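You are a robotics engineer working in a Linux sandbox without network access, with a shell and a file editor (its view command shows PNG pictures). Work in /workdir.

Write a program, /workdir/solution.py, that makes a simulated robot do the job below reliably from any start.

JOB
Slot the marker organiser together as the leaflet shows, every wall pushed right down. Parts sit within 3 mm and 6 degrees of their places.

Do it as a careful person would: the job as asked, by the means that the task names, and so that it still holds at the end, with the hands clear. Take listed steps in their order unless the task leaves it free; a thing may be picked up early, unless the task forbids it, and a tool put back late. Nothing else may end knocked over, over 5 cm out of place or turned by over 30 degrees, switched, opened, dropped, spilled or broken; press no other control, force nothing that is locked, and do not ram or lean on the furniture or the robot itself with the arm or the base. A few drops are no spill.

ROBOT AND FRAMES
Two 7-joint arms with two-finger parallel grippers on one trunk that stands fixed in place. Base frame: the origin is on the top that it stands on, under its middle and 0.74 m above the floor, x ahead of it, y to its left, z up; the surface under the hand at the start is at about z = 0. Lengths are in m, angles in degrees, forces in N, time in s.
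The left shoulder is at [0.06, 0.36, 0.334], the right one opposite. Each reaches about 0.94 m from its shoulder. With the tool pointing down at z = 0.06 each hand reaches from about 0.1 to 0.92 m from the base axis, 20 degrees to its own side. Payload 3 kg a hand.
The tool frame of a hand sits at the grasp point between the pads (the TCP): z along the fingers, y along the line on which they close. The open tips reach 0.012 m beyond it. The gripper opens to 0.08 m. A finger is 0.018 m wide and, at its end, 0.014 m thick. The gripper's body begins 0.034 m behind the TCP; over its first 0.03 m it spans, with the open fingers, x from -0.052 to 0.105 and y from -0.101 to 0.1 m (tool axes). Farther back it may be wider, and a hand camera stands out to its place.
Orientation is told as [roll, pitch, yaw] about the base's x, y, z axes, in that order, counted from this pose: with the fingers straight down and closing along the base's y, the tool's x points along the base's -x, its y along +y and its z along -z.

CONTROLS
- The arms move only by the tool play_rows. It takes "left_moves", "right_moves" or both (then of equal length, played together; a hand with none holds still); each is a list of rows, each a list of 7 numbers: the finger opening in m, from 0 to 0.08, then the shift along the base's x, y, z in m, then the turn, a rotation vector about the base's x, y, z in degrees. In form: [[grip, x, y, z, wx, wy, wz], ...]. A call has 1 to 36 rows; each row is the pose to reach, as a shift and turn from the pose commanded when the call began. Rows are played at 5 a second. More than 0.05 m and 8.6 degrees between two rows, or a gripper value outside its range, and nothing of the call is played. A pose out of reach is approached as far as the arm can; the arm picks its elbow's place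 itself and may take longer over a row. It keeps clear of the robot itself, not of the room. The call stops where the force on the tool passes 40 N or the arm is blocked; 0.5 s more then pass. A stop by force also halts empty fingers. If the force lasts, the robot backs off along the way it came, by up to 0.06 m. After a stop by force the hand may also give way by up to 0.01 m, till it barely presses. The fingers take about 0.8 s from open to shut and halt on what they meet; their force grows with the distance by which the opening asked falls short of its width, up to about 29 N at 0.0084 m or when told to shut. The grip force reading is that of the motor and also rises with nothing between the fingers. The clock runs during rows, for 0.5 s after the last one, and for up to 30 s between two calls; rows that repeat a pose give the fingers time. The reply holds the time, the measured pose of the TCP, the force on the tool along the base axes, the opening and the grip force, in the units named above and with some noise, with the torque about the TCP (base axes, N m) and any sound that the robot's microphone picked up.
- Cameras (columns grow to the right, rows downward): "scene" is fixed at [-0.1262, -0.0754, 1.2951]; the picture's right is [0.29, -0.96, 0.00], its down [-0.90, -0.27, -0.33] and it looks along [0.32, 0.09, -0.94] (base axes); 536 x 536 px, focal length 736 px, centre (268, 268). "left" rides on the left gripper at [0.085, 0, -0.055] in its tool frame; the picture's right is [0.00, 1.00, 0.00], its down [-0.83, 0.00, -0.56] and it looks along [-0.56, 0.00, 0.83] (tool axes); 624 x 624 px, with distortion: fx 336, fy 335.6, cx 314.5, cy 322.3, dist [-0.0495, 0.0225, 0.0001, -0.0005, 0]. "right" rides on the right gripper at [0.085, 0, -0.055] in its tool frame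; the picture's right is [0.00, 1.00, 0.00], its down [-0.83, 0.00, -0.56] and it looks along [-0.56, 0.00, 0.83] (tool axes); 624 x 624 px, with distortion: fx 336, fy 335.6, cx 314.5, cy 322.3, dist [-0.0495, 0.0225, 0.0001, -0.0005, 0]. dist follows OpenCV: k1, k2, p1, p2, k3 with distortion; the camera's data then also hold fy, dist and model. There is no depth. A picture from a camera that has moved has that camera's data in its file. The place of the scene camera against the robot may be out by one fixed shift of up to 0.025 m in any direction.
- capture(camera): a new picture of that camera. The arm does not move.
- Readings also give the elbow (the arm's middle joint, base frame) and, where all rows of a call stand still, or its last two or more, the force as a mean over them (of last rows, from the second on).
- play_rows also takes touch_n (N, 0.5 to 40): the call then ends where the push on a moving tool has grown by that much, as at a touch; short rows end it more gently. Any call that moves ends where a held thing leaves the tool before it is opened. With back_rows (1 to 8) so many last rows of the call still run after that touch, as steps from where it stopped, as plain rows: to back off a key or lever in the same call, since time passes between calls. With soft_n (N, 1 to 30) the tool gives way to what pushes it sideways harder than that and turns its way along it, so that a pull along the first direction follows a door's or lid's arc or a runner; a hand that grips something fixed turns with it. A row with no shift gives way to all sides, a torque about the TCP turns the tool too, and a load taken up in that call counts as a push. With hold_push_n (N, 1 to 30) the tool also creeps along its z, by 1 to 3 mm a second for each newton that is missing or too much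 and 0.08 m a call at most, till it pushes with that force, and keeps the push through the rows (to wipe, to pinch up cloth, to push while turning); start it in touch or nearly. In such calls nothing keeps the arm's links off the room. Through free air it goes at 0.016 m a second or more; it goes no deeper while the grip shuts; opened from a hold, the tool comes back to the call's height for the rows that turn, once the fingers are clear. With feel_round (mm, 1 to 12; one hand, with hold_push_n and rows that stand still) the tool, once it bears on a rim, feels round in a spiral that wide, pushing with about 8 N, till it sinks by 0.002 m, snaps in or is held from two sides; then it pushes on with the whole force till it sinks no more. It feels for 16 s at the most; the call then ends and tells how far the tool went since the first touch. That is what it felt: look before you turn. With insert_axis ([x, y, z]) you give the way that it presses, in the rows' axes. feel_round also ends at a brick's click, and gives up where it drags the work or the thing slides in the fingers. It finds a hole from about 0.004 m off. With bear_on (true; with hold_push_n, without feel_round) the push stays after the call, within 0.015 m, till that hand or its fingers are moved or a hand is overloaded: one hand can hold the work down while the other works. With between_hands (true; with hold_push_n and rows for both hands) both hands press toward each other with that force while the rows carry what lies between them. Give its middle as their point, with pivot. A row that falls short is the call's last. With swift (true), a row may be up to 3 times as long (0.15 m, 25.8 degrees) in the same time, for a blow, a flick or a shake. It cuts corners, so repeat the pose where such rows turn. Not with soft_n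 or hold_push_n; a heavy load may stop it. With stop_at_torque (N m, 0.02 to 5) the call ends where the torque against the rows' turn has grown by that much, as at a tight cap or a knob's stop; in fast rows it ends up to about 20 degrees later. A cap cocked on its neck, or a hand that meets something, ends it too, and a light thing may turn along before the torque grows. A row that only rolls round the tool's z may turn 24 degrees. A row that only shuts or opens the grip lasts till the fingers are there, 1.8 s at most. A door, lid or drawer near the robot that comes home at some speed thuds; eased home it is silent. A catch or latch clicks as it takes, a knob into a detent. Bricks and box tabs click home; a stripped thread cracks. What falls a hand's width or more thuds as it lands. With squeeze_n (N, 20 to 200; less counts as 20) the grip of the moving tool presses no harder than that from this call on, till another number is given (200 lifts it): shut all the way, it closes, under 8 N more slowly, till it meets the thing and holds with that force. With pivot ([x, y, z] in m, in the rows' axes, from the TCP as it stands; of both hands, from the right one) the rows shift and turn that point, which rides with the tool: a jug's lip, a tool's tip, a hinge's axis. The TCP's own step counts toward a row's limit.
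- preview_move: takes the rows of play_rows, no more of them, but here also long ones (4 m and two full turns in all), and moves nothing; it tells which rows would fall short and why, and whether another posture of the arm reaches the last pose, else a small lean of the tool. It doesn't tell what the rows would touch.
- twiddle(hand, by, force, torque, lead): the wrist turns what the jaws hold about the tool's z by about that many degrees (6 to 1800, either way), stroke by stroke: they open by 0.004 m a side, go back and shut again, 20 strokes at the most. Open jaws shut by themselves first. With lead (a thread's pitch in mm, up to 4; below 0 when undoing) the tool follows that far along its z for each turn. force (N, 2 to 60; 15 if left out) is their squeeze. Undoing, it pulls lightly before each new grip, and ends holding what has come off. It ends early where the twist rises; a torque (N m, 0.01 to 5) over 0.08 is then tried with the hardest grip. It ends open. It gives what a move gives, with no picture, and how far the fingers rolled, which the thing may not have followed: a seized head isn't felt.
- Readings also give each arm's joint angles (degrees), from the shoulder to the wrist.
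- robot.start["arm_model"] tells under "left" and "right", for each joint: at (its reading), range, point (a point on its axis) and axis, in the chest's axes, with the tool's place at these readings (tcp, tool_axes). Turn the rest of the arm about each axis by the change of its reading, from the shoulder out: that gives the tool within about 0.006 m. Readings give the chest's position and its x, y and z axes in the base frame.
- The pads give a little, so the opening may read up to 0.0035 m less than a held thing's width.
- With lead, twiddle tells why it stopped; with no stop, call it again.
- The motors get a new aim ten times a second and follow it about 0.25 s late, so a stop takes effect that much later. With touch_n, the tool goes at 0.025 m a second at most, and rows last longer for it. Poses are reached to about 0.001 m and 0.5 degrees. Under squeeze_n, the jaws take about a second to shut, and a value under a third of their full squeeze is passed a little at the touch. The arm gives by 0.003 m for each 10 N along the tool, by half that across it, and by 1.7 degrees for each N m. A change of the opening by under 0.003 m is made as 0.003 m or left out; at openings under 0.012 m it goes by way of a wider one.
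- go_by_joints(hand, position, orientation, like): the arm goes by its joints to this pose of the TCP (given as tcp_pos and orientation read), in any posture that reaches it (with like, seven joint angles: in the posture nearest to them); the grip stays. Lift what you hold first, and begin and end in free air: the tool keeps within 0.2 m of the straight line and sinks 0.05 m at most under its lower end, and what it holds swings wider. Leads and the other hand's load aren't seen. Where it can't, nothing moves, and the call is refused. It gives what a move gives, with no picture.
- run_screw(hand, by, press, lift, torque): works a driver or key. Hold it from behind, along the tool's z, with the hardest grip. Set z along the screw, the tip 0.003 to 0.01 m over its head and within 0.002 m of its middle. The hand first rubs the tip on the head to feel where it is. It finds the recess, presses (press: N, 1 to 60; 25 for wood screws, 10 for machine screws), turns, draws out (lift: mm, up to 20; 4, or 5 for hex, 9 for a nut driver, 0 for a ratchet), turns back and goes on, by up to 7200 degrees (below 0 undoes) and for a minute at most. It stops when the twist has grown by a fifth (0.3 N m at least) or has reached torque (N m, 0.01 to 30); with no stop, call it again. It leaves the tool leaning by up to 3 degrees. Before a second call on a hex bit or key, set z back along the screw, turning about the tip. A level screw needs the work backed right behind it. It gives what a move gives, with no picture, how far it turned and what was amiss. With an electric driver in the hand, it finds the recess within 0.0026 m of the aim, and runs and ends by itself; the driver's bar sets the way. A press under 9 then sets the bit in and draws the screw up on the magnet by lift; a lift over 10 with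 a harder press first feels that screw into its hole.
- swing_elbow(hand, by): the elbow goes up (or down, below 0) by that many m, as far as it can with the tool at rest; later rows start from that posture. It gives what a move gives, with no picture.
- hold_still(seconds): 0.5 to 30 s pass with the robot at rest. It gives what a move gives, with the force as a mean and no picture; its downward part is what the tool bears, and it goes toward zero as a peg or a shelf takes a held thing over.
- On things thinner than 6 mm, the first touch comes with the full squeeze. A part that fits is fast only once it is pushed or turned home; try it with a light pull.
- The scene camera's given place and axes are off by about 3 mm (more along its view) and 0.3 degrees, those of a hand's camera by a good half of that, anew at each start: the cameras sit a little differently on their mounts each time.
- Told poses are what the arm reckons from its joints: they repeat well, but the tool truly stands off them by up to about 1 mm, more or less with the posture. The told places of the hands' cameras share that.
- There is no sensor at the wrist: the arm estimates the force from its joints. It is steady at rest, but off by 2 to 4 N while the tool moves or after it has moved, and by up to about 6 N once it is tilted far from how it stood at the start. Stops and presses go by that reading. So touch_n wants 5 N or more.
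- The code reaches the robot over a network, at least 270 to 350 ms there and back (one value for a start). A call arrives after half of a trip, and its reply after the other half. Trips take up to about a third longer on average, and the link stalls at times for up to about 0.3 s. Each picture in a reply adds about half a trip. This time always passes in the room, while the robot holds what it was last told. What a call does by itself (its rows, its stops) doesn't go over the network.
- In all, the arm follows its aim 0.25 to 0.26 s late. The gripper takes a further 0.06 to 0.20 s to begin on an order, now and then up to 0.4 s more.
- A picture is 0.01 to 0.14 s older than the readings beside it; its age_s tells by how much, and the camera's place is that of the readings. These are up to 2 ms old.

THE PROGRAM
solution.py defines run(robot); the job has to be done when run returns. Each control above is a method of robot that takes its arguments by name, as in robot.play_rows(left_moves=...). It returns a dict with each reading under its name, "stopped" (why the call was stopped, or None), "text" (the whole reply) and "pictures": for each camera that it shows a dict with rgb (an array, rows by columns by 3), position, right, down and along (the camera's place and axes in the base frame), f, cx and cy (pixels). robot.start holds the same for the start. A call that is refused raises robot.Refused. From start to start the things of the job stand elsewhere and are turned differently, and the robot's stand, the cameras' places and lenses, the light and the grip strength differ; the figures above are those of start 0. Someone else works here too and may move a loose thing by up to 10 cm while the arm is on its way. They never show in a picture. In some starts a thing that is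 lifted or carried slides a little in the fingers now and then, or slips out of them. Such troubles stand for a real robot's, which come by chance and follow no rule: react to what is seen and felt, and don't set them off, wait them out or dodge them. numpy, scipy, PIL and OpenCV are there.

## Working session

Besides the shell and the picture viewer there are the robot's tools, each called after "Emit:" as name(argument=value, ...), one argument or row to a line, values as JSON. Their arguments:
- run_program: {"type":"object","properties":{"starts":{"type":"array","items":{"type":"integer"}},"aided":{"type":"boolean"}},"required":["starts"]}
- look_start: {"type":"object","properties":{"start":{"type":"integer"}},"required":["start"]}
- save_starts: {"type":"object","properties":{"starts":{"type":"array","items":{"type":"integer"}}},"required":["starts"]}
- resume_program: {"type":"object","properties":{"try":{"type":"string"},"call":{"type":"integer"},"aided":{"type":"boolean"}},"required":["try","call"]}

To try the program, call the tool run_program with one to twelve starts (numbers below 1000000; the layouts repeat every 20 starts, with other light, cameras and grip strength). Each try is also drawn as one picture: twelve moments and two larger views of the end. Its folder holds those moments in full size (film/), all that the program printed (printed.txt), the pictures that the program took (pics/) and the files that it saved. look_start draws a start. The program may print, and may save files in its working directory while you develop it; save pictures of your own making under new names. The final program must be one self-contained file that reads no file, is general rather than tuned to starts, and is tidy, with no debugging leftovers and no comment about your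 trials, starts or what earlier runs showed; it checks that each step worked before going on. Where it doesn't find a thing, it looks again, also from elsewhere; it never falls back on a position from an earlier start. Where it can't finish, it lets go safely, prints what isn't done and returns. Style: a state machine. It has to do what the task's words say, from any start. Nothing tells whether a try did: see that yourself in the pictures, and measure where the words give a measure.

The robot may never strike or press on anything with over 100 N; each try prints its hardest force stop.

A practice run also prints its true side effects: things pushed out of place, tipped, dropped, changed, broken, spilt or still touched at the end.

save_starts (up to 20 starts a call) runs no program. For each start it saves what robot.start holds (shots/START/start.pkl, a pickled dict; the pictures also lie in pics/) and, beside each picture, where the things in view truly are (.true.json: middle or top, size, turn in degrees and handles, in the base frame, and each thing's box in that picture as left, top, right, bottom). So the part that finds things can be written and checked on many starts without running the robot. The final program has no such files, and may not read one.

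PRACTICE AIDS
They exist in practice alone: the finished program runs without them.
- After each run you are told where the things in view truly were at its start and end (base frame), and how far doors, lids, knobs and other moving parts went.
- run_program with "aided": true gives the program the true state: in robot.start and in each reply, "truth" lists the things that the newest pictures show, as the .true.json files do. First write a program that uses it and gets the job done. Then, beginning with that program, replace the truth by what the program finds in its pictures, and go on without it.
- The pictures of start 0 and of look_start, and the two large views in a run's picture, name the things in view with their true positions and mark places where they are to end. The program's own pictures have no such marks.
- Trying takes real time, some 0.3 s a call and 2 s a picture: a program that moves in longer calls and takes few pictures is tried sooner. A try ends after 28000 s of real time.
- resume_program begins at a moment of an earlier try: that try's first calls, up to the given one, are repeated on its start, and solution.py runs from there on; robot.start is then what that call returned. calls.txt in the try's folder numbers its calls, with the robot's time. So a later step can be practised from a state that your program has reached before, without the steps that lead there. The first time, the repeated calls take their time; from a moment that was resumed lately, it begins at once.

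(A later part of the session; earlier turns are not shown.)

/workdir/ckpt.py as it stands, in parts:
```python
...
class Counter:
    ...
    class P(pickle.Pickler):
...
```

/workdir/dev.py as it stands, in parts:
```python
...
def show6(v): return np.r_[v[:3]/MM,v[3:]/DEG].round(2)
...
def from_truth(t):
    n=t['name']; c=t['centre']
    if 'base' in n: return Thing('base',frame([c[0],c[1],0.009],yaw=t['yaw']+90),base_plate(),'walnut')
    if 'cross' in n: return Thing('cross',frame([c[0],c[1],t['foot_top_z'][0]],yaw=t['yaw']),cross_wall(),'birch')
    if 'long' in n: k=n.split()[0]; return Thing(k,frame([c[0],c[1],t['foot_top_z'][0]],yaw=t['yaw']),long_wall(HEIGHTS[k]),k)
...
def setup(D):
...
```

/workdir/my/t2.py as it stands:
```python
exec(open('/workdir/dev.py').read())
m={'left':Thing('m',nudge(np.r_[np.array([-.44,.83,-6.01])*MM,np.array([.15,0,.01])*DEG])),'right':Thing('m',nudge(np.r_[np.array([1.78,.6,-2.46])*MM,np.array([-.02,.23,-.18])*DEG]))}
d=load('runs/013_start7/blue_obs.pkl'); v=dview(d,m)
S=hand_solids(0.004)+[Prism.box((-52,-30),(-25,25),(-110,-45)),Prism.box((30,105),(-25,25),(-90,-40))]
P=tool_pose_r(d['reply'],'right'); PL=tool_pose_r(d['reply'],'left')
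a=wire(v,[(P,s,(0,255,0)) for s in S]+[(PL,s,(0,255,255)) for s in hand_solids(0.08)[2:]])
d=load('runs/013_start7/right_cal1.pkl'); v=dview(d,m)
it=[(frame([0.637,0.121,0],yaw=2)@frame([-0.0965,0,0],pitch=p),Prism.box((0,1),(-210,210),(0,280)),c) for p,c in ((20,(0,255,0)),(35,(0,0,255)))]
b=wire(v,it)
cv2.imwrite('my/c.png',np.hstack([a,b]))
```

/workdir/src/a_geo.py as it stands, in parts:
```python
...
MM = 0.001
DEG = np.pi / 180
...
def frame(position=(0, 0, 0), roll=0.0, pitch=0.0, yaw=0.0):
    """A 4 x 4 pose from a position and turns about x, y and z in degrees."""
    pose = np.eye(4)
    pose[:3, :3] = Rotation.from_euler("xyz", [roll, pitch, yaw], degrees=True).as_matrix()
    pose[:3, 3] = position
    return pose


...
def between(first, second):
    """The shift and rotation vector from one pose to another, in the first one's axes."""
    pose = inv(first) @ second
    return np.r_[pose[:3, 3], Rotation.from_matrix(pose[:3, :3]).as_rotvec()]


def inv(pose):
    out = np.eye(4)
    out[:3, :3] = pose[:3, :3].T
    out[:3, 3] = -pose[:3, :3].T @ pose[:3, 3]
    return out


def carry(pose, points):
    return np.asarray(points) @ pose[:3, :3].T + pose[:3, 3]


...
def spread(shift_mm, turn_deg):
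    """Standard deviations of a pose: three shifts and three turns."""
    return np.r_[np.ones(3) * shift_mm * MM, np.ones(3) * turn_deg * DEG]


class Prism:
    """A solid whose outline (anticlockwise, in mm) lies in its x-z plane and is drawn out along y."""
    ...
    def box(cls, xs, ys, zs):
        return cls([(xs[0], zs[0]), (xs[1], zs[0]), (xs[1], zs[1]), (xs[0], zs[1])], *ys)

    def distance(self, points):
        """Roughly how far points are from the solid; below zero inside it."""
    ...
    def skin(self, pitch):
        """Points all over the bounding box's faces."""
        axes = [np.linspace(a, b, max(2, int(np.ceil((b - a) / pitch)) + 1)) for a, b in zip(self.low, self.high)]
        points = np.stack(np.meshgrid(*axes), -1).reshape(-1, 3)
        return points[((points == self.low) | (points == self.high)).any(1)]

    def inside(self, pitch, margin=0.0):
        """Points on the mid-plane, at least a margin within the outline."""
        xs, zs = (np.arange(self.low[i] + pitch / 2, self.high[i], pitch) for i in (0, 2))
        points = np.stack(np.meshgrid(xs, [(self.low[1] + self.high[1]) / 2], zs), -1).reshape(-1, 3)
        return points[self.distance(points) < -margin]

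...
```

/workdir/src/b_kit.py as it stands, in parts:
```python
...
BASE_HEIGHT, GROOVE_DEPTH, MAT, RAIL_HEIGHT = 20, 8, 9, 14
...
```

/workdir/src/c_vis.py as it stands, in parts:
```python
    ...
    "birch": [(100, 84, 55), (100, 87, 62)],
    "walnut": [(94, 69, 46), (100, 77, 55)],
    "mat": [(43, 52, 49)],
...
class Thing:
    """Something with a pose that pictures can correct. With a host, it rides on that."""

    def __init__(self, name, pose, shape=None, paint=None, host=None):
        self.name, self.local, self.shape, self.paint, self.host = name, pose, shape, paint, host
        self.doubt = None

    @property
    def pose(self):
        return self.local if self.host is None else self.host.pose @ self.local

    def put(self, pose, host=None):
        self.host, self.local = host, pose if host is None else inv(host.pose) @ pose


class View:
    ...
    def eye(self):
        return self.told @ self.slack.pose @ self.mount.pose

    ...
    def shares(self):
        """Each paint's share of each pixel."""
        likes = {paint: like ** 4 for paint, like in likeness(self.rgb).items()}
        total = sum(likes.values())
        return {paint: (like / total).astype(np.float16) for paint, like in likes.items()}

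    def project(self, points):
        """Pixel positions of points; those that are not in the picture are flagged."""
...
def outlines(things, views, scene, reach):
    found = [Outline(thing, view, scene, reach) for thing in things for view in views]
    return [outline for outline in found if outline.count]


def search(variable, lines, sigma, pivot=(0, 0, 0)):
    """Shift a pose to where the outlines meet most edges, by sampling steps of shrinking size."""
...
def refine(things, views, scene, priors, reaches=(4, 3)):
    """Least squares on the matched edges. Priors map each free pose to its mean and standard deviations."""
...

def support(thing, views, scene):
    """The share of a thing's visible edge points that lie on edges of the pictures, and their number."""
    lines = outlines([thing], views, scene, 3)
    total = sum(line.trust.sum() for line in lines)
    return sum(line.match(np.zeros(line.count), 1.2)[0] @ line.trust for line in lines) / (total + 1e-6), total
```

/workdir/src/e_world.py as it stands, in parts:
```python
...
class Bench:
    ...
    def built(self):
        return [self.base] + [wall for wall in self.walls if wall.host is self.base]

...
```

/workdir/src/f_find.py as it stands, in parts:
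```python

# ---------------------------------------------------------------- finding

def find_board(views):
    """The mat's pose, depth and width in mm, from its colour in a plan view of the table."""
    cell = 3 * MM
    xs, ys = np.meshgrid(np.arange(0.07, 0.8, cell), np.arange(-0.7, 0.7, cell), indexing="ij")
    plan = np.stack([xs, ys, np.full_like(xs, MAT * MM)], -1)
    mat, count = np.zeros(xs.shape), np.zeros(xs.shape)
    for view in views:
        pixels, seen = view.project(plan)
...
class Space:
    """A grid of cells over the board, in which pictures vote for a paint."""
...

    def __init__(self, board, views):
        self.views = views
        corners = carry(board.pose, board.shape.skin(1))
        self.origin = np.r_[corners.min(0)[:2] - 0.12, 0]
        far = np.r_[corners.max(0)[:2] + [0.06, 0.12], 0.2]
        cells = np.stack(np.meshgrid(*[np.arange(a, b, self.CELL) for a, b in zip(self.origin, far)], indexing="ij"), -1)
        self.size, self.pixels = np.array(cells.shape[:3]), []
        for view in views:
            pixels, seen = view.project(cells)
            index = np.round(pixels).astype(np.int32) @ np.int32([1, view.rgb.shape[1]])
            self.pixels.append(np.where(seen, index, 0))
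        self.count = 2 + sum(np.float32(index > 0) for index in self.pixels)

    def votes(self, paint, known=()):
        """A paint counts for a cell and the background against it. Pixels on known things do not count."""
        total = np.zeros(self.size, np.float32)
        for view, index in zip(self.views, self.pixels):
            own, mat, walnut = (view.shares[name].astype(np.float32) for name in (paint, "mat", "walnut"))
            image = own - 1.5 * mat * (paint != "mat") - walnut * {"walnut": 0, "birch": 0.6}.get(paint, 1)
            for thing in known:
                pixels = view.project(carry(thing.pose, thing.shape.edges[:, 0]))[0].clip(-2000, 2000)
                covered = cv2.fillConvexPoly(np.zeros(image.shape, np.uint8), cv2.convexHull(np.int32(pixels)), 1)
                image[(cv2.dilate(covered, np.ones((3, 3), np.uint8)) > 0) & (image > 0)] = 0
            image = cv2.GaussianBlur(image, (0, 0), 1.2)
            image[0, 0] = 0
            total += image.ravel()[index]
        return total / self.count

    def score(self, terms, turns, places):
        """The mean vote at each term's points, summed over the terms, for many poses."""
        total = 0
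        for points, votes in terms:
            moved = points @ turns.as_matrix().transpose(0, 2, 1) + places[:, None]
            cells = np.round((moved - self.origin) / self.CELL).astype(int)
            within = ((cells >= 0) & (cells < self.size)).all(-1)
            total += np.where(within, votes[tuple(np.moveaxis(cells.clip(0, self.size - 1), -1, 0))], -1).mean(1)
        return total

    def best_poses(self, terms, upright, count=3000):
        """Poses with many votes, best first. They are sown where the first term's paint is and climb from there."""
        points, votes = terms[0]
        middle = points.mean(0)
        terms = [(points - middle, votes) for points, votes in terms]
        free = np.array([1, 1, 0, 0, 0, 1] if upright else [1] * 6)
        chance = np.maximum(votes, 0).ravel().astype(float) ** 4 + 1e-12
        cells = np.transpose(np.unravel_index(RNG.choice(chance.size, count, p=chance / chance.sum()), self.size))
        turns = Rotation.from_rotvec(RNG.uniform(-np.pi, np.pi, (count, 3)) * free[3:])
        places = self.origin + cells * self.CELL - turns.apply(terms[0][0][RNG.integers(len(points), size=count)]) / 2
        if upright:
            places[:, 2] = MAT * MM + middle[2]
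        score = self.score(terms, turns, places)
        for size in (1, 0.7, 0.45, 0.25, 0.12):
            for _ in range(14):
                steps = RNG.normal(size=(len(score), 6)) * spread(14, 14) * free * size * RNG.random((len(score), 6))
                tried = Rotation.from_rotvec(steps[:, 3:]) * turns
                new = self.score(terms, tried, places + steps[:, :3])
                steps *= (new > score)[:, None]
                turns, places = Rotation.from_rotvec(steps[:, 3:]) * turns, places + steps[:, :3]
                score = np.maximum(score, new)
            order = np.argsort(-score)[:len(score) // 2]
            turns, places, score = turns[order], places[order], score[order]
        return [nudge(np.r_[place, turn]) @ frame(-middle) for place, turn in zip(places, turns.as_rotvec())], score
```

```bash
cd /workdir; python3 - <<'EOF'
s=open('src/f_find.py').read()
s=s.replace('''        self.count = 2 + sum(np.float32(index > 0) for index in self.pixels)
''','''        self.count = 2 + sum(np.float32(index > 0) for index in self.pixels)
        self.count *= np.where(board.shape.distance(carry(inv(board.pose), cells[:, :, :1])) < 0.02, 1, 1.7)
''')
s+='''

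def choose_pose(thing, parts, poses, views, scene, sigma):
    """Put a thing at the one of several rough poses that the edges bear out best. Gives their support."""
    trials = []
    for pose in poses:
        thing.put(pose)
        middle = (thing.shape.low + thing.shape.high) / 2
        for reach, size in ((14, 1), (6, 0.3)):
            search(thing, outlines(parts, views, scene, reach), sigma * size, middle)
        refine(parts, views, scene, {thing: (thing.local, sigma * 0.3)})
        share, count = support(parts, views, scene)
        trials.append(((share - 0.3) * count, share * (count > 30), thing.local))
    _, share, thing.local = max(trials, key=lambda trial: trial[0])
    return share


def distinct(poses, points, count):
    """The first few poses that put the points in clearly different places."""
    kept = []
    for pose in poses:
        if all(np.abs(carry(pose, points).mean(0) - carry(other, points).mean(0)).max() > 12 * MM
               or abs(pose[:3, 1] @ other[:3, 1]) < 0.97 for other in kept):
            kept.append(pose)
    return kept[:count]


def find_base(bench, views):
    """Find the base, with the walls that are in it. True if the pictures bear it out."""
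    space, base = Space(bench.board, views), bench.base
    top = np.array([(x, y, BASE_HEIGHT) for x in range(-60, 80, 15) for y in range(-90, 91, 15)]) * MM
    ring = Prism.box((-96, 96), (-110, 110), (0, 1)).skin(12 * MM)
    ring = ring[(ring[:, 2] == 0) & (base.shape.distance(ring) > 8 * MM)]
    terms = [(top, space.votes("walnut")), (ring, space.votes("mat")),
             (bench.label.shape.skin(8 * MM), space.votes("white"))]
    terms += [(carry(wall.local, wall.shape.inside(12 * MM)), space.votes(wall.paint))
              for wall in bench.built[1:] if not wall.is_cross]
    poses = distinct(space.best_poses(terms, upright=True), top, 2)
    poses += [pose @ frame(yaw=180) for pose in poses]
    base.put(poses[0])
    return choose_pose(base, bench.built + [bench.label], poses, views, bench.things, LYING * 4) > 0.3


def find_wall(bench, space, wall, upright):
    """Find a loose wall. If the pictures bear out no pose, it is left without one."""
    wall.put(None)
    points = wall.shape.inside(12 * MM)
    votes = space.votes(wall.paint, [other for other in bench.walls if other.paint == wall.paint])
    poses = distinct(space.best_poses([(points, votes)], upright), points, 2 if upright else 3)
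    middle = frame(points.mean(0))
    flips = [frame(yaw=180)] * wall.is_cross + [frame(roll=180), frame(pitch=180)][:(1 + wall.is_cross) * (not upright)]
    poses += [pose @ middle @ flip @ inv(middle) for pose in poses for flip in flips]
    wall.put(poses[0])
    sigma = spread((6, 2, 0.5), (2, 0.3, 1.5)) if upright else spread((6, 3, 5), (5, 3, 3))
    wall.share=choose_pose(wall, [wall], poses, space.views, bench.things, sigma)
    if wall.share < 0.3:
        wall.put(None)
    return wall.local is not None


def calibrate(bench, views):
    """Correct the cameras' mounts, and the poses of all that is known, so that the views agree."""
    parts = bench.built + [bench.label] + bench.loose
    priors = {bench.base: (on_mat(bench.base.pose), LYING)}
    for mount in {view.mount for view in views}:
        own = [view for view in views if view.mount is mount]
        search(mount, outlines(parts, own, bench.things, 10), spread((2, 2, 3), 0.2))
        priors[mount] = (np.eye(4), spread((2, 2, 4), 0.2))
    priors.update({wall: (wall.local, spread((1, 1, 0.5), (1, 0.3, 0.5))) for wall in bench.loose})
    priors.update({view.slack: (np.eye(4), spread(0.3, 0.04)) for view in views})
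    refine(parts, views, bench.things, priors, (5, 3, 3))
'''
s=s.replace('''for place, turn in zip(places, turns.as_rotvec())], score''','''for place, turn in zip(places, turns.as_rotvec())]''')
s=s.replace('''# ---------------------------------------------------------------- finding
''','''# ---------------------------------------------------------------- finding

LYING = spread((1, 1, 0.15), (0.02, 0.02, 0.5))


def on_mat(pose):
    return frame((*pose[:2, 3], MAT * MM), yaw=np.arctan2(pose[1, 0], pose[0, 0]) / DEG)

''')
open('src/f_find.py','w').write(s)
s=open('src/c_vis.py').read()
s=s.replace('''def support(thing, views, scene):
    """The share of a thing's visible edge points that lie on edges of the pictures, and their number."""
    lines = outlines([thing], views, scene, 3)''','''def support(things, views, scene):
    """The share of the visible edge points that lie on edges of the pictures, and their number."""
    lines = outlines(things, views, scene, 3)''')
open('src/c_vis.py','w').write(s)
s=open('src/e_world.py').read()
s=s.replace('''    @property
    def things(self):''','''    @property
    def loose(self):
        return [wall for wall in self.walls if wall.host is None]

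    @property
    def things(self):''')
open('src/e_world.py','w').write(s)
EOF
cat > my/t_find.py <<'EOF'
from dev import *
for D in sys.argv[1:]:
    t0=time.time(); B,mounts,V,T=setup(D); tops=[V('left_top'),V('right_top')]; print(D,[t['centre'] for t in T if 'base' in t['name']])
    ok=find_base(B,tops); print('  base',ok,show6(between(np.eye(4),B.base.pose)),support([B.base,B.label],tops,B.things),round(time.time()-t0,1))
    views=tops+[V(f'{s}_{n}') for s in('left','right') for n in('cal0','cal1','cal2','cal3','end0','end1')]
    calibrate(B,views); print('  base',show6(between(np.eye(4),B.base.pose)),support([B.base,B.label],views,B.things),[show6(between(np.eye(4),m.local)) for m in mounts.values()],round(time.time()-t0,1))
    sp=Space(B.board,views)
    for w in B.long_walls+B.cross_walls: find_wall(B,sp,w,True)
    print('  ',[round(w.share,2) for w in B.long_walls+B.cross_walls],round(time.time()-t0,1))
    calibrate(B,views);  print('  base',show6(between(np.eye(4),B.base.pose)),[show6(between(np.eye(4),m.local)) for m in mounts.values()],round(time.time()-t0,1))
    for w in B.walls:
        t=min([t for t in T if w.name in t['name']],key=lambda t:np.linalg.norm(t['centre'][:2]-w.pose[:2,3])); P=from_truth(t).pose
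        if not w.is_cross and P[:3,0]@w.pose[:3,0]<0: P=P@frame(yaw=180)
        print('    ',w.name[:4],show6(between(P,w.pose)).round(1),np.round(support([w],views,B.things),2))
EOF
python3 my/t_find.py runs/026_start2{0,2}
```

```text
runs/026_start20 [[0.265, 0.05, 0.019]]
  base True [264.44  51.85  10.1   -0.02   0.    -0.08] (np.float64(0.7738871742694307), np.float64(463.6139269369613)) 3.9
  base [265.1   49.99   9.08   0.01  -0.    -0.  ] (np.float64(0.8618365531294382), np.float64(3439.81949162981)) [array([-0.55, -0.21,  2.47, -0.05, -0.19, -0.17]), array([-1.13, -2.3 ,  3.62, -0.25,  0.1 ,  0.02])] 4.9
   [np.float64(0.63), np.float64(0.67), np.float64(0.67), np.float64(0.67), np.float64(0.68), np.float64(0.4), np.float64(0.45), np.float64(0.56), np.float64(0.6)] 25.8
  base [265.07  49.93   9.04   0.    -0.     0.03] [array([-0.53, -0.35,  2.46, -0.07, -0.18, -0.19]), array([-1.15, -2.28,  3.84, -0.22,  0.11,  0.  ])] 29.8
     blue [-0.3  0.1  0.3  0.  -0.1 -0. ] [   0.65 1438.46]
     red [-0.4  0.4 -0.3  0.1 -0.2 -0.1] [   0.69 1293.39]
     oran [ 0.3  0.   0.  -0.1  0.2 -0. ] [   0.67 1162.43]
     yell [ 0.4 -0.1  0.3  0.1 -0.   0. ] [  0.67 922.11]
     cros [ 0.4 -0.5 -0.4 -0.2 -0.1 -0.1] [   0.69 1387.48]
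     cros [ 0.6 -0.8 -0.6 -0.2 -0.2 -0. ] [  0.64 564.45]
     cros [-0.1  0.7 -0.2  0.2 -0.2  0. ] [  0.51 458.57]
     cros [-0.1  0.6 -0.5  0.3 -0.3  0.1] [  0.57 840.15]
     cros [ 0.5 -0.6 -0.3 -0.  -0.1 -0. ] [  0.61 447.18]
runs/026_start22 [[0.315, 0.0, 0.019]]
  base True [315.02   0.47   9.06   0.09   0.06  -0.11] (np.float64(0.6330009158836406), np.float64(452.85158431638865)) 3.8
  base [315.08   0.31   9.05   0.01  -0.01  -0.09] (np.float64(0.8173148385011358), np.float64(3443.0888006110063)) [array([ 1.01, -0.97, -4.01,  0.01, -0.08,  0.01]), array([ 0.32,  0.94,  1.65,  0.03, -0.09, -0.02])] 4.8
   [np.float64(0.64), np.float64(0.7), np.float64(0.7), np.float64(0.62), np.float64(0.41), np.float64(0.68), np.float64(0.29), np.float64(0.3), np.float64(0.31)] 26.9
  base [315.04   0.29   9.03   0.    -0.01  -0.09] [array([ 1.03, -1.04, -3.95,  0.01, -0.08,  0.01]), array([ 0.13,  0.97,  1.65,  0.04, -0.08,  0.01])] 30.4
     blue [-0.8  0.5  0.1  0.1 -0.  -0.2] [   0.65 1453.08]
     red [ 0.7 -0.7 -0.1  0.1  0.1 -0.2] [   0.71 1364.88]
     oran [ 1.1 -0.2 -0.2 -0.1  0.1 -0.1] [   0.7  1179.62]
     yell [ 0.6 -0.6  0.   0.2  0.2 -0.2] [  0.62 963.28]
     cros [ 0.2 -0.8 -0.5 -0.3 -0.2 -0.1] [  0.43 942.31]
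     cros [ 0.1 -0.2 -0.6 -0.1 -0.1 -0.2] [   0.68 1399.88]
     cros [193.1 300.7   0.7  -4.3  -4.2  89.8] [  0.31 832.44]
```

```bash
cd /workdir; python3 - <<'EOF'
s=open('src/f_find.py').read()
a=s.index("def find_wall("); b=s.index("def calibrate")
s=s[:a]+'''def find_walls(bench, views, walls, upright):
    """Find loose walls, first all by colour and then each by its edges. Those not borne out are left without a pose."""
    space, rough = Space(bench.board, views, 0.02 if upright else 0.12), {}
    for wall in walls:
        wall.put(None)
    for wall in walls:
        points = wall.shape.inside(12 * MM)
        votes = space.votes(wall.paint, [other for other in bench.walls if other.paint == wall.paint])
        poses = distinct(space.best_poses([(points, votes)], upright), points, 1 if upright else 3)
        flips = [frame(yaw=180)] if wall.is_cross else []
        if not upright:
            flips += [flip @ frame(roll=180) for flip in flips + [np.eye(4)]]
        middle = frame(points.mean(0))
        rough[wall] = poses + [pose @ middle @ flip @ inv(middle) for pose in poses for flip in flips]
        wall.put(poses[0])
    sigma = spread((6, 2, 0.5), (2, 0.3, 1.5)) if upright else spread((6, 3, 5), (5, 3, 3))
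    for wall in walls:
        wall.share = choose_pose(wall, [wall], rough[wall], views, bench.things, sigma)
        if wall.share < BORNE_OUT:
            wall.put(None)


'''+s[b:]
s=s.replace('''    def __init__(self, board, views):
        self.views = views
        corners = carry(board.pose, board.shape.skin(1))
        self.origin = np.r_[corners.min(0)[:2] - 0.12, 0]
        far = np.r_[corners.max(0)[:2] + [0.06, 0.12], 0.2]''','''    def __init__(self, board, views, margin):
        self.views = views
        corners = carry(board.pose, board.shape.skin(1))
        self.origin, far = np.r_[corners.min(0)[:2] - margin, 0], np.r_[corners.max(0)[:2] + margin, 0.2]''')
s=s.replace("Space(bench.board, views), bench.base","Space(bench.board, views, 0.06), bench.base").replace("LYING * 4) > 0.3","LYING * 4) > BORNE_OUT").replace("LYING = spread","BORNE_OUT = 0.35\nLYING = spread")
open('src/f_find.py','w').write(s)
s=open('my/t_find.py').read()
s=s.replace('''    sp=Space(B.board,views)
    for w in B.long_walls+B.cross_walls: find_wall(B,sp,w,True)
''','''    find_walls(B,views,B.long_walls+B.cross_walls,True)
''').replace("round(w.share,2)","round(float(w.share),2)").replace("support([B.base,B.label],tops,B.things)","np.round(support([B.base,B.label],tops,B.things),2)").replace("support([B.base,B.label],views,B.things),[show6(between(np.eye(4),m.local)) for m in mounts.values()]","np.round(support([B.base,B.label],views,B.things),2)")
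s=s.replace("        print('    ',w.name[:4],show6(between(P,w.pose)).round(1),np.round(support([w],views,B.things),2))","        E.append(np.abs(show6(between(P,w.pose))))\n    print('   ',len(E),np.max(E,0))").replace("    for w in B.walls:\n","    E=[]\n    for w in B.walls:\n")
open('my/t_find.py','w').write(s)
EOF
python3 my/t_find.py runs/026_start2*
```

```text
runs/026_start20 [[0.265, 0.05, 0.019]]
  base True [264.44  51.86  10.15  -0.05  -0.02  -0.07] [  0.77 463.65] 3.9
  base [265.1   49.99   9.08   0.01  -0.    -0.  ] [   0.86 3439.82] 4.8
   [0.63, 0.67, 0.67, 0.67, 0.68, 0.62, 0.51, 0.56, 0.6] 21.3
  base [265.07  49.93   9.05   0.    -0.     0.03] [array([-0.52, -0.34,  2.45, -0.07, -0.18, -0.19]), array([-1.15, -2.27,  3.84, -0.22,  0.11,  0.  ])] 25.3
    9 [0.61 0.82 0.62 0.28 0.29 0.14]
runs/026_start21 [[0.265, -0.05, 0.019]]
  base True [264.03 -50.74   9.7   -0.09  -0.04   0.18] [  0.51 464.93] 3.7
  base [264.91 -50.67   9.02  -0.01  -0.01   0.1 ] [   0.87 3459.22] 4.7
   [0.61, 0.68, 0.69, 0.61, 0.66, 0.48, 0.61, 0.57, 0.59] 21.9
  base [264.88 -50.67   8.99  -0.01  -0.01   0.1 ] [array([ 1.45, -2.45, -3.73, -0.06,  0.2 , -0.04]), array([-0.94,  1.34, -0.54,  0.08,  0.05,  0.12])] 26.2
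    9 [0.82 1.35 0.57 0.28 0.29 0.16]
runs/026_start22 [[0.315, 0.0, 0.019]]
  base True [315.11   0.62   8.63   0.01   0.08  -0.11] [  0.63 452.43] 3.7
  base [315.08   0.31   9.05   0.01  -0.01  -0.1 ] [   0.82 3443.1 ] 4.7
   [0.64, 0.7, 0.7, 0.62, 0.68, 0.68, 0.3, 0.46, 0.62] 21.9
  base [315.04   0.29   9.02   0.    -0.01  -0.09] [array([ 1.16, -1.13, -3.96, -0.01, -0.1 , -0.01]), array([ 0.23,  1.06,  1.69,  0.05, -0.09, -0.  ])] 25.9
    8 [1.07 0.74 0.62 0.33 0.22 0.19]
runs/026_start25 [[0.315, 0.15, 0.019]]
  base True [315.9  151.61   8.57  -0.     0.03  -0.19] [  0.62 453.27] 3.9
  base [315.2  149.85   9.04  -0.01  -0.01   0.  ] [   0.84 3473.96] 4.9
   [0.66, 0.68, 0.69, 0.57, 0.68, 0.62, 0.52, 0.61, 0.6] 22.4
  base [315.16 149.83   9.01  -0.01  -0.01   0.  ] [array([-1.8 ,  0.7 ,  0.18,  0.  ,  0.1 , -0.09]), array([ 1.75,  0.24, -2.4 ,  0.05,  0.15, -0.11])] 26.5
    9 [0.7  1.2  0.52 0.48 0.29 0.13]
runs/026_start27 [[0.315, 0.1, 0.019]]
  base True [315.67  97.7    7.8    0.07   0.11   0.08] [  0.79 452.16] 3.7
  base [314.93 100.46   9.01   0.    -0.01  -0.08] [   0.85 3452.51] 4.6
   [0.67, 0.7, 0.7, 0.64, 0.63, 0.7, 0.45, 0.31, 0.6] 22.4
  base [314.9  100.5    8.99  -0.    -0.01  -0.08] [array([ 1.21,  0.52, -2.86, -0.02,  0.1 ,  0.28]), array([ 1.24,  0.08, -2.13, -0.06,  0.14, -0.07])] 26.0
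    8 [1.27 0.7  0.73 0.35 0.23 0.22]
runs/026_start29 [[0.315, -0.05, 0.019]]
  base True [313.76 -48.27  10.61  -0.16   0.06  -0.14] [  0.69 456.  ] 3.7
  base [315.2  -49.99   8.99  -0.01  -0.03  -0.02] [   0.85 3445.47] 4.6
   [0.63, 0.7, 0.71, 0.59, 0.68, 0.64, 0.49, 0.6, 0.6] 21.3
  base [315.19 -50.     8.94  -0.01  -0.03  -0.01] [array([-0.44,  0.74, -0.78, -0.17,  0.11, -0.08]), array([-2.51,  1.6 , -0.03, -0.02,  0.01, -0.18])] 25.2
    9 [0.71 0.94 0.71 0.29 0.27 0.12]
```

```bash
cd /workdir; python3 - <<'EOF'
s=open('src/c_vis.py').read()
s=s.replace('"walnut": [(94, 69, 46), (100, 77, 55)]','"walnut": [(94, 69, 46), (100, 77, 55), (100, 83, 66)]')
open('src/c_vis.py','w').write(s)
s=open('src/f_find.py').read()
s=s.replace("poses = distinct(space.best_poses([(points, votes)], upright), points, 1 if upright else 3)","""beside = np.vstack([points[::3] + 14 * MM * Y, points[1::3] - 14 * MM * Y])
        poses = space.best_poses([(points, votes), (beside, -0.4 * np.maximum(votes, 0))], upright)
        poses = distinct(poses, points, 1 if upright else 3)""")
s=s.replace('''            within = ((cells >= 0) & (cells < self.size)).all(-1)
            total += np.where(within, votes[tuple(np.moveaxis(cells.clip(0, self.size - 1), -1, 0))], -1).mean(1)
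''','''            total += votes[tuple(np.moveaxis(cells.clip(0, self.size - 1), -1, 0))].mean(1)
''')
s=s.replace("        return total / self.count\n","        return np.pad((total / self.count)[1:-1, 1:-1, 1:-1], 1, constant_values=-1)\n")
s=s.replace("np.r_[corners.min(0)[:2] - margin, 0]","np.r_[corners.min(0)[:2] - margin, -self.CELL]")
open('src/f_find.py','w').write(s)
EOF
python3 my/t_find.py runs/026_start2* | grep -v base
```

```text
runs/026_start20 [[0.265, 0.05, 0.019]]
   [0.63, 0.67, 0.67, 0.67, 0.68, 0.63, 0.5, 0.6, 0.56] 21.5
    9 [0.61 0.81 0.63 0.28 0.3  0.14]
runs/026_start21 [[0.265, -0.05, 0.019]]
   [0.61, 0.68, 0.69, 0.61, 0.66, 0.57, 0.62, 0.48, 0.59] 21.4
    9 [0.78 1.34 0.57 0.28 0.29 0.15]
runs/026_start22 [[0.315, 0.0, 0.019]]
   [0.64, 0.7, 0.7, 0.62, 0.68, 0.64, 0.62, 0.52, 0.69] 21.3
    9 [1.05 0.69 0.52 0.34 0.23 0.26]
runs/026_start25 [[0.315, 0.15, 0.019]]
   [0.66, 0.69, 0.69, 0.77, 0.68, 0.45, 0.59, 0.53, 0.34] 21.6
    8 [0.46 1.18 0.5  0.34 0.22 0.11]
runs/026_start27 [[0.315, 0.1, 0.019]]
   [0.67, 0.7, 0.7, 0.79, 0.7, 0.63, 0.55, 0.42, 0.33] 21.3
    8 [1.3  0.68 0.69 0.34 0.17 0.23]
runs/026_start29 [[0.315, -0.05, 0.019]]
   [0.63, 0.7, 0.7, 0.59, 0.68, 0.66, 0.49, 0.6, 0.61] 21.6
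    9 [0.75 0.93 0.72 0.29 0.27 0.12]
```

```bash
cd /workdir; sed 's/^        wall.put(poses\[0\])/        wall.put(poses[0]); print(show6(between(np.eye(4),poses[0])),[space.score([t],Rotation.from_matrix(poses[0][None,:3,:3]),poses[0][None,:3,3]).round(2) for t in ((points,votes),(beside,np.maximum(votes,0)))])/' src/f_find.py > my/f_dbg.py; sed 's/^from dev import \*/from dev import *\nexec(open("my\/f_dbg.py").read())/' my/t_find.py > my/t2.py; python3 my/t2.py runs/026_start2{5,7} | grep -v base
```

```text
runs/026_start25 [[0.315, 0.15, 0.019]]
[297.79 371.49   9.     0.     0.    91.29] [array([0.71], dtype=float32), array([0.02], dtype=float32)]
[426.54 373.05   9.     0.     0.    90.96] [array([0.74], dtype=float32), array([0.26], dtype=float32)]
[236.19 368.98   9.     0.     0.    92.05] [array([0.72], dtype=float32), array([0.12], dtype=float32)]
[363.06 363.     9.     0.     0.   -89.63] [array([0.64], dtype=float32), array([0.], dtype=float32)]
[320.95  11.65   9.     0.     0.     1.17] [array([0.49], dtype=float32), array([0.08], dtype=float32)]
[ 316.8  -108.09    9.      0.      0.     -1.32] [array([0.4], dtype=float32), array([0.06], dtype=float32)]
[ 302.99  -28.12    9.     -0.     -0.   -178.66] [array([0.34], dtype=float32), array([0.05], dtype=float32)]
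[ 306.85 -149.05    9.     -0.     -0.   -178.92] [array([0.33], dtype=float32), array([0.11], dtype=float32)]
[358.01 385.     9.    -0.    -0.   -91.36] [array([0.23], dtype=float32), array([0.], dtype=float32)]
   [0.66, 0.69, 0.69, 0.77, 0.68, 0.45, 0.59, 0.53, 0.34] 21.6
    8 [0.46 1.18 0.5  0.34 0.24 0.11]
runs/026_start27 [[0.315, 0.1, 0.019]]
[297.88 317.     9.     0.     0.    89.51] [array([0.71], dtype=float32), array([0.03], dtype=float32)]
[425.11 321.62   9.     0.     0.    89.05] [array([0.75], dtype=float32), array([0.25], dtype=float32)]
[236.25 320.98   9.     0.     0.    92.4 ] [array([0.72], dtype=float32), array([0.11], dtype=float32)]
[362.85 317.     9.     0.     0.    90.75] [array([0.67], dtype=float32), array([0.01], dtype=float32)]
[317.06 -37.97   9.     0.     0.    -0.41] [array([0.47], dtype=float32), array([0.06], dtype=float32)]
[ 324.93 -159.55    9.      0.      0.     -0.59] [array([0.45], dtype=float32), array([0.09], dtype=float32)]
[ 307.   -200.08    9.     -0.     -0.   -179.37] [array([0.34], dtype=float32), array([0.12], dtype=float32)]
[ 317.14 -119.55    9.      0.      0.     -0.99] [array([0.29], dtype=float32), array([0.04], dtype=float32)]
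[358.56 341.     9.    -0.    -0.   -91.62] [array([0.2], dtype=float32), array([0.01], dtype=float32)]
   [0.67, 0.7, 0.7, 0.8, 0.7, 0.62, 0.55, 0.42, 0.33] 21.1
    8 [1.28 0.68 0.72 0.34 0.18 0.24]
```

```bash
cd /workdir; python3 - <<'EOF'
s=open('src/f_find.py').read()
a=s.index("        self.count = 2 + sum"); b=s.index("    def best_poses")
s=s[:a]+'''        self.likely = np.where(board.shape.distance(carry(inv(board.pose), cells[:, :, :1])) < 0.02, 1, 0.6)

    def cells(self, points):
        cells = np.round((points - self.origin) / self.CELL).astype(int).clip(0, self.size - 1)
        return tuple(np.moveaxis(cells, -1, 0))

    def votes(self, paint, known=()):
        """A paint counts for a cell and the background against it, except where known walls account for the paint."""
        total = np.zeros((*self.size, 2), np.float32)
        for view, index in zip(self.views, self.pixels):
            own, mat, walnut = (view.shares[name].astype(np.float32) for name in (paint, "mat", "walnut"))
            against = 1.5 * mat * (paint != "mat") + walnut * {"walnut": 0, "birch": 0.6}.get(paint, 1)
            for wall in known:
                if wall.paint == paint:
                    pixels = view.project(carry(wall.pose, wall.points))[0].clip(-2000, 2000)
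                    cv2.fillConvexPoly(own, cv2.convexHull(np.int32(np.round(pixels))), 0)
            image = cv2.GaussianBlur(np.dstack([own - against, own + against]), (0, 0), 1.2)
            image[0, 0] = 0
            total += np.take(image.reshape(-1, 2), index, 0)
        votes = self.likely * total[..., 0] / (total[..., 1] + 1 + 0.15 * len(self.views))
        for wall, side in itertools.product(known, (-3 * MM, 0, 3 * MM)):
            votes[self.cells(carry(wall.pose, wall.points + side * Y))] = -0.5
        return np.pad(votes[1:-1, 1:-1, 1:-1], 1, constant_values=-1)

    def score(self, terms, turns, places):
        """The mean vote at each term's points, summed over the terms, for many poses."""
        turns = turns.as_matrix().transpose(0, 2, 1)
        return sum(votes[self.cells(points @ turns + places[:, None])].mean(1) for points, votes in terms)

'''+s[b:]
s=s.replace("space.votes(wall.paint, [other for other in bench.walls if other.paint == wall.paint])","space.votes(wall.paint, bench.walls)")
open('src/f_find.py','w').write(s)
EOF
sed 's/^        wall.put(poses\[0\])/        wall.put(poses[0]); print(space.score([(points,votes)],Rotation.from_matrix(poses[0][None,:3,:3]),poses[0][None,:3,3]).round(2),end="")/' src/f_find.py > my/f_dbg.py; python3 my/t2.py runs/026_start2* | grep -v base
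```

```text
runs/026_start20 [[0.265, 0.05, 0.019]]
[0.67][0.66][0.65][0.66][0.43][0.31][0.28][0.15][0.14]   [0.63, 0.67, 0.67, 0.67, 0.68, 0.63, 0.5, 0.6, 0.56] 21.3
    9 [0.62 0.81 0.68 0.28 0.27 0.13]
runs/026_start21 [[0.265, -0.05, 0.019]]
[0.68][0.68][0.68][0.66][0.48][0.4][0.38][0.26][0.21]   [0.61, 0.68, 0.69, 0.61, 0.67, 0.61, 0.48, 0.58, 0.59] 21.7
    9 [0.8  1.35 0.6  0.28 0.3  0.15]
runs/026_start22 [[0.315, 0.0, 0.019]]
[0.67][0.69][0.68][0.66][0.49][0.41][0.37][0.26][0.26]   [0.64, 0.7, 0.7, 0.62, 0.68, 0.69, 0.51, 0.62, 0.65] 22.2
    9 [1.03 0.69 0.52 0.34 0.22 0.23]
runs/026_start25 [[0.315, 0.15, 0.019]]
[0.65][0.66][0.65][0.62][0.49][0.38][0.35][0.31][0.21]   [0.66, 0.69, 0.69, 0.58, 0.68, 0.6, 0.59, 0.53, 0.64] 22.1
    9 [0.69 1.18 0.55 0.48 0.25 0.12]
runs/026_start27 [[0.315, 0.1, 0.019]]
[0.65][0.67][0.65][0.64][0.47][0.42][0.32][0.29][0.16]   [0.67, 0.7, 0.7, 0.64, 0.7, 0.63, 0.55, 0.63, 0.59] 22.1
    9 [1.31 0.68 0.74 0.36 0.23 0.23]
runs/026_start29 [[0.315, -0.05, 0.019]]
[0.69][0.68][0.69][0.67][0.49][0.37][0.35][0.25][0.21]   [0.63, 0.7, 0.7, 0.59, 0.68, 0.65, 0.49, 0.6, 0.61] 22.0
    9 [0.74 0.95 0.71 0.29 0.28 0.12]
```

```bash
cd /workdir; for d in runs/013_start1 runs/013_start7 runs/014_start0 runs/014_start1; do echo $d; ls $d | grep pkl | tr '\n' ' '; echo; tail -4 $d/printed.txt | cut -c1-300; done
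```

```text
runs/013_start1
blue_down.pkl blue_hover.pkl blue_obs.pkl blue_obs2.pkl blue_obs3.pkl blue_rack.pkl left_cal0.pkl left_cal1.pkl left_cal2.pkl left_cal3.pkl left_top.pkl lost.pkl red_rack.pkl right_cal0.pkl right_cal1.pkl right_cal2.pkl right_cal3.pkl right_top.pkl 
blue obs [-13.3, 27.0, 33.9, 119.2, 35.9, 75.2, 39.5] [0.27, 0.362, 0.5851]
blue [0.021, 0.112]
  short right [ 2.85e-01 -5.00e-02  1.03e-01  0.00e+00 -0.00e+00  9.00e+01] [3.73e-01 1.72e-01 1.51e-01 1.00e-03 1.00e-01 8.97e+01] stopped in row 3 (right hand): the held thing left the tool; the commanded pose is now the measured one [25.8, 30.6, 35.9, 111.4, -24.5, 45.8, -14.4]
lost red
runs/013_start7
blue_down.pkl blue_hover.pkl blue_obs.pkl blue_obs2.pkl blue_obs3.pkl blue_rack.pkl left_cal0.pkl left_cal1.pkl left_cal2.pkl left_cal3.pkl left_top.pkl lost.pkl red_rack.pkl right_cal0.pkl right_cal1.pkl right_cal2.pkl right_cal3.pkl right_top.pkl 
blue obs [6.3, 28.3, -4.2, 110.5, 37.1, 93.4, 25.0] [0.281, 0.3422, 0.573]
blue [0.021, 0.112]
  short right [ 0.335  0.1    0.103  0.    -0.    90.   ] [ 0.424  0.322  0.172  0.201 -0.099 90.3  ] stopped in row 4 (right hand): the held thing left the tool; the commanded pose is now the measured one [46.1, 55.4, 27.0, 61.6, -23.8, 67.8, -18.6]
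lost red
runs/014_start0
p1.pkl p10.pkl p11.pkl p12.pkl p13.pkl p14.pkl p2.pkl p4.pkl p5.pkl p6.pkl p7.pkl p8.pkl p9.pkl top.pkl 
b 26 ok; r 26 ok; r 6 (array([ 0., -2., -0.]), 0); b 6 (array([ 1., -2.,  0.]), 1); r 6 ok; b 6 ok; red 0.006 LOST at [ 0.  1. 82.] (array([0., 0., 0.]), -90.0, 0, [0.009, 0.086])
b 6 (array([ 0., -3.,  0.]), 0); red 0.026 LOST at [-0. -0. 89.] (array([ 0., -1.,  0.]), -90.0, 0, [0.009, 0.086])
b 26 ok; r 26 ok; b 26 (array([ 0., -3.,  0.]), 0); red 0.026 LOST at [  0. -62. 105.] (array([ 43., -17., -29.]), -92.0, 102, [0.009, 0.029])
runs/014_start1
p1.pkl p10.pkl p11.pkl p12.pkl p13.pkl p14.pkl p3.pkl p4.pkl p5.pkl p6.pkl p7.pkl p8.pkl p9.pkl top.pkl 
blue 0.026 LOST at [  1.  -0. 103.] (array([-34.,  -2.,  -4.]), -90.0, 51, [0.021, 0.081])
r 26 (array([ 0.,  0., -2.]), 0); r 6 ok; r 6 ok; r 6 ok; r 6 ok; r 6 (array([0., 1., 9.]), 6); r 6 (array([0., 0., 8.]), 6); r 26 (array([ 0.,  2., -0.]), 0); r 26 ok; r 26 (array([ 0.,  3., -0.]), 0); r 26 (array([ 0., -2., -0.]), 0); r 26 ok; 
```

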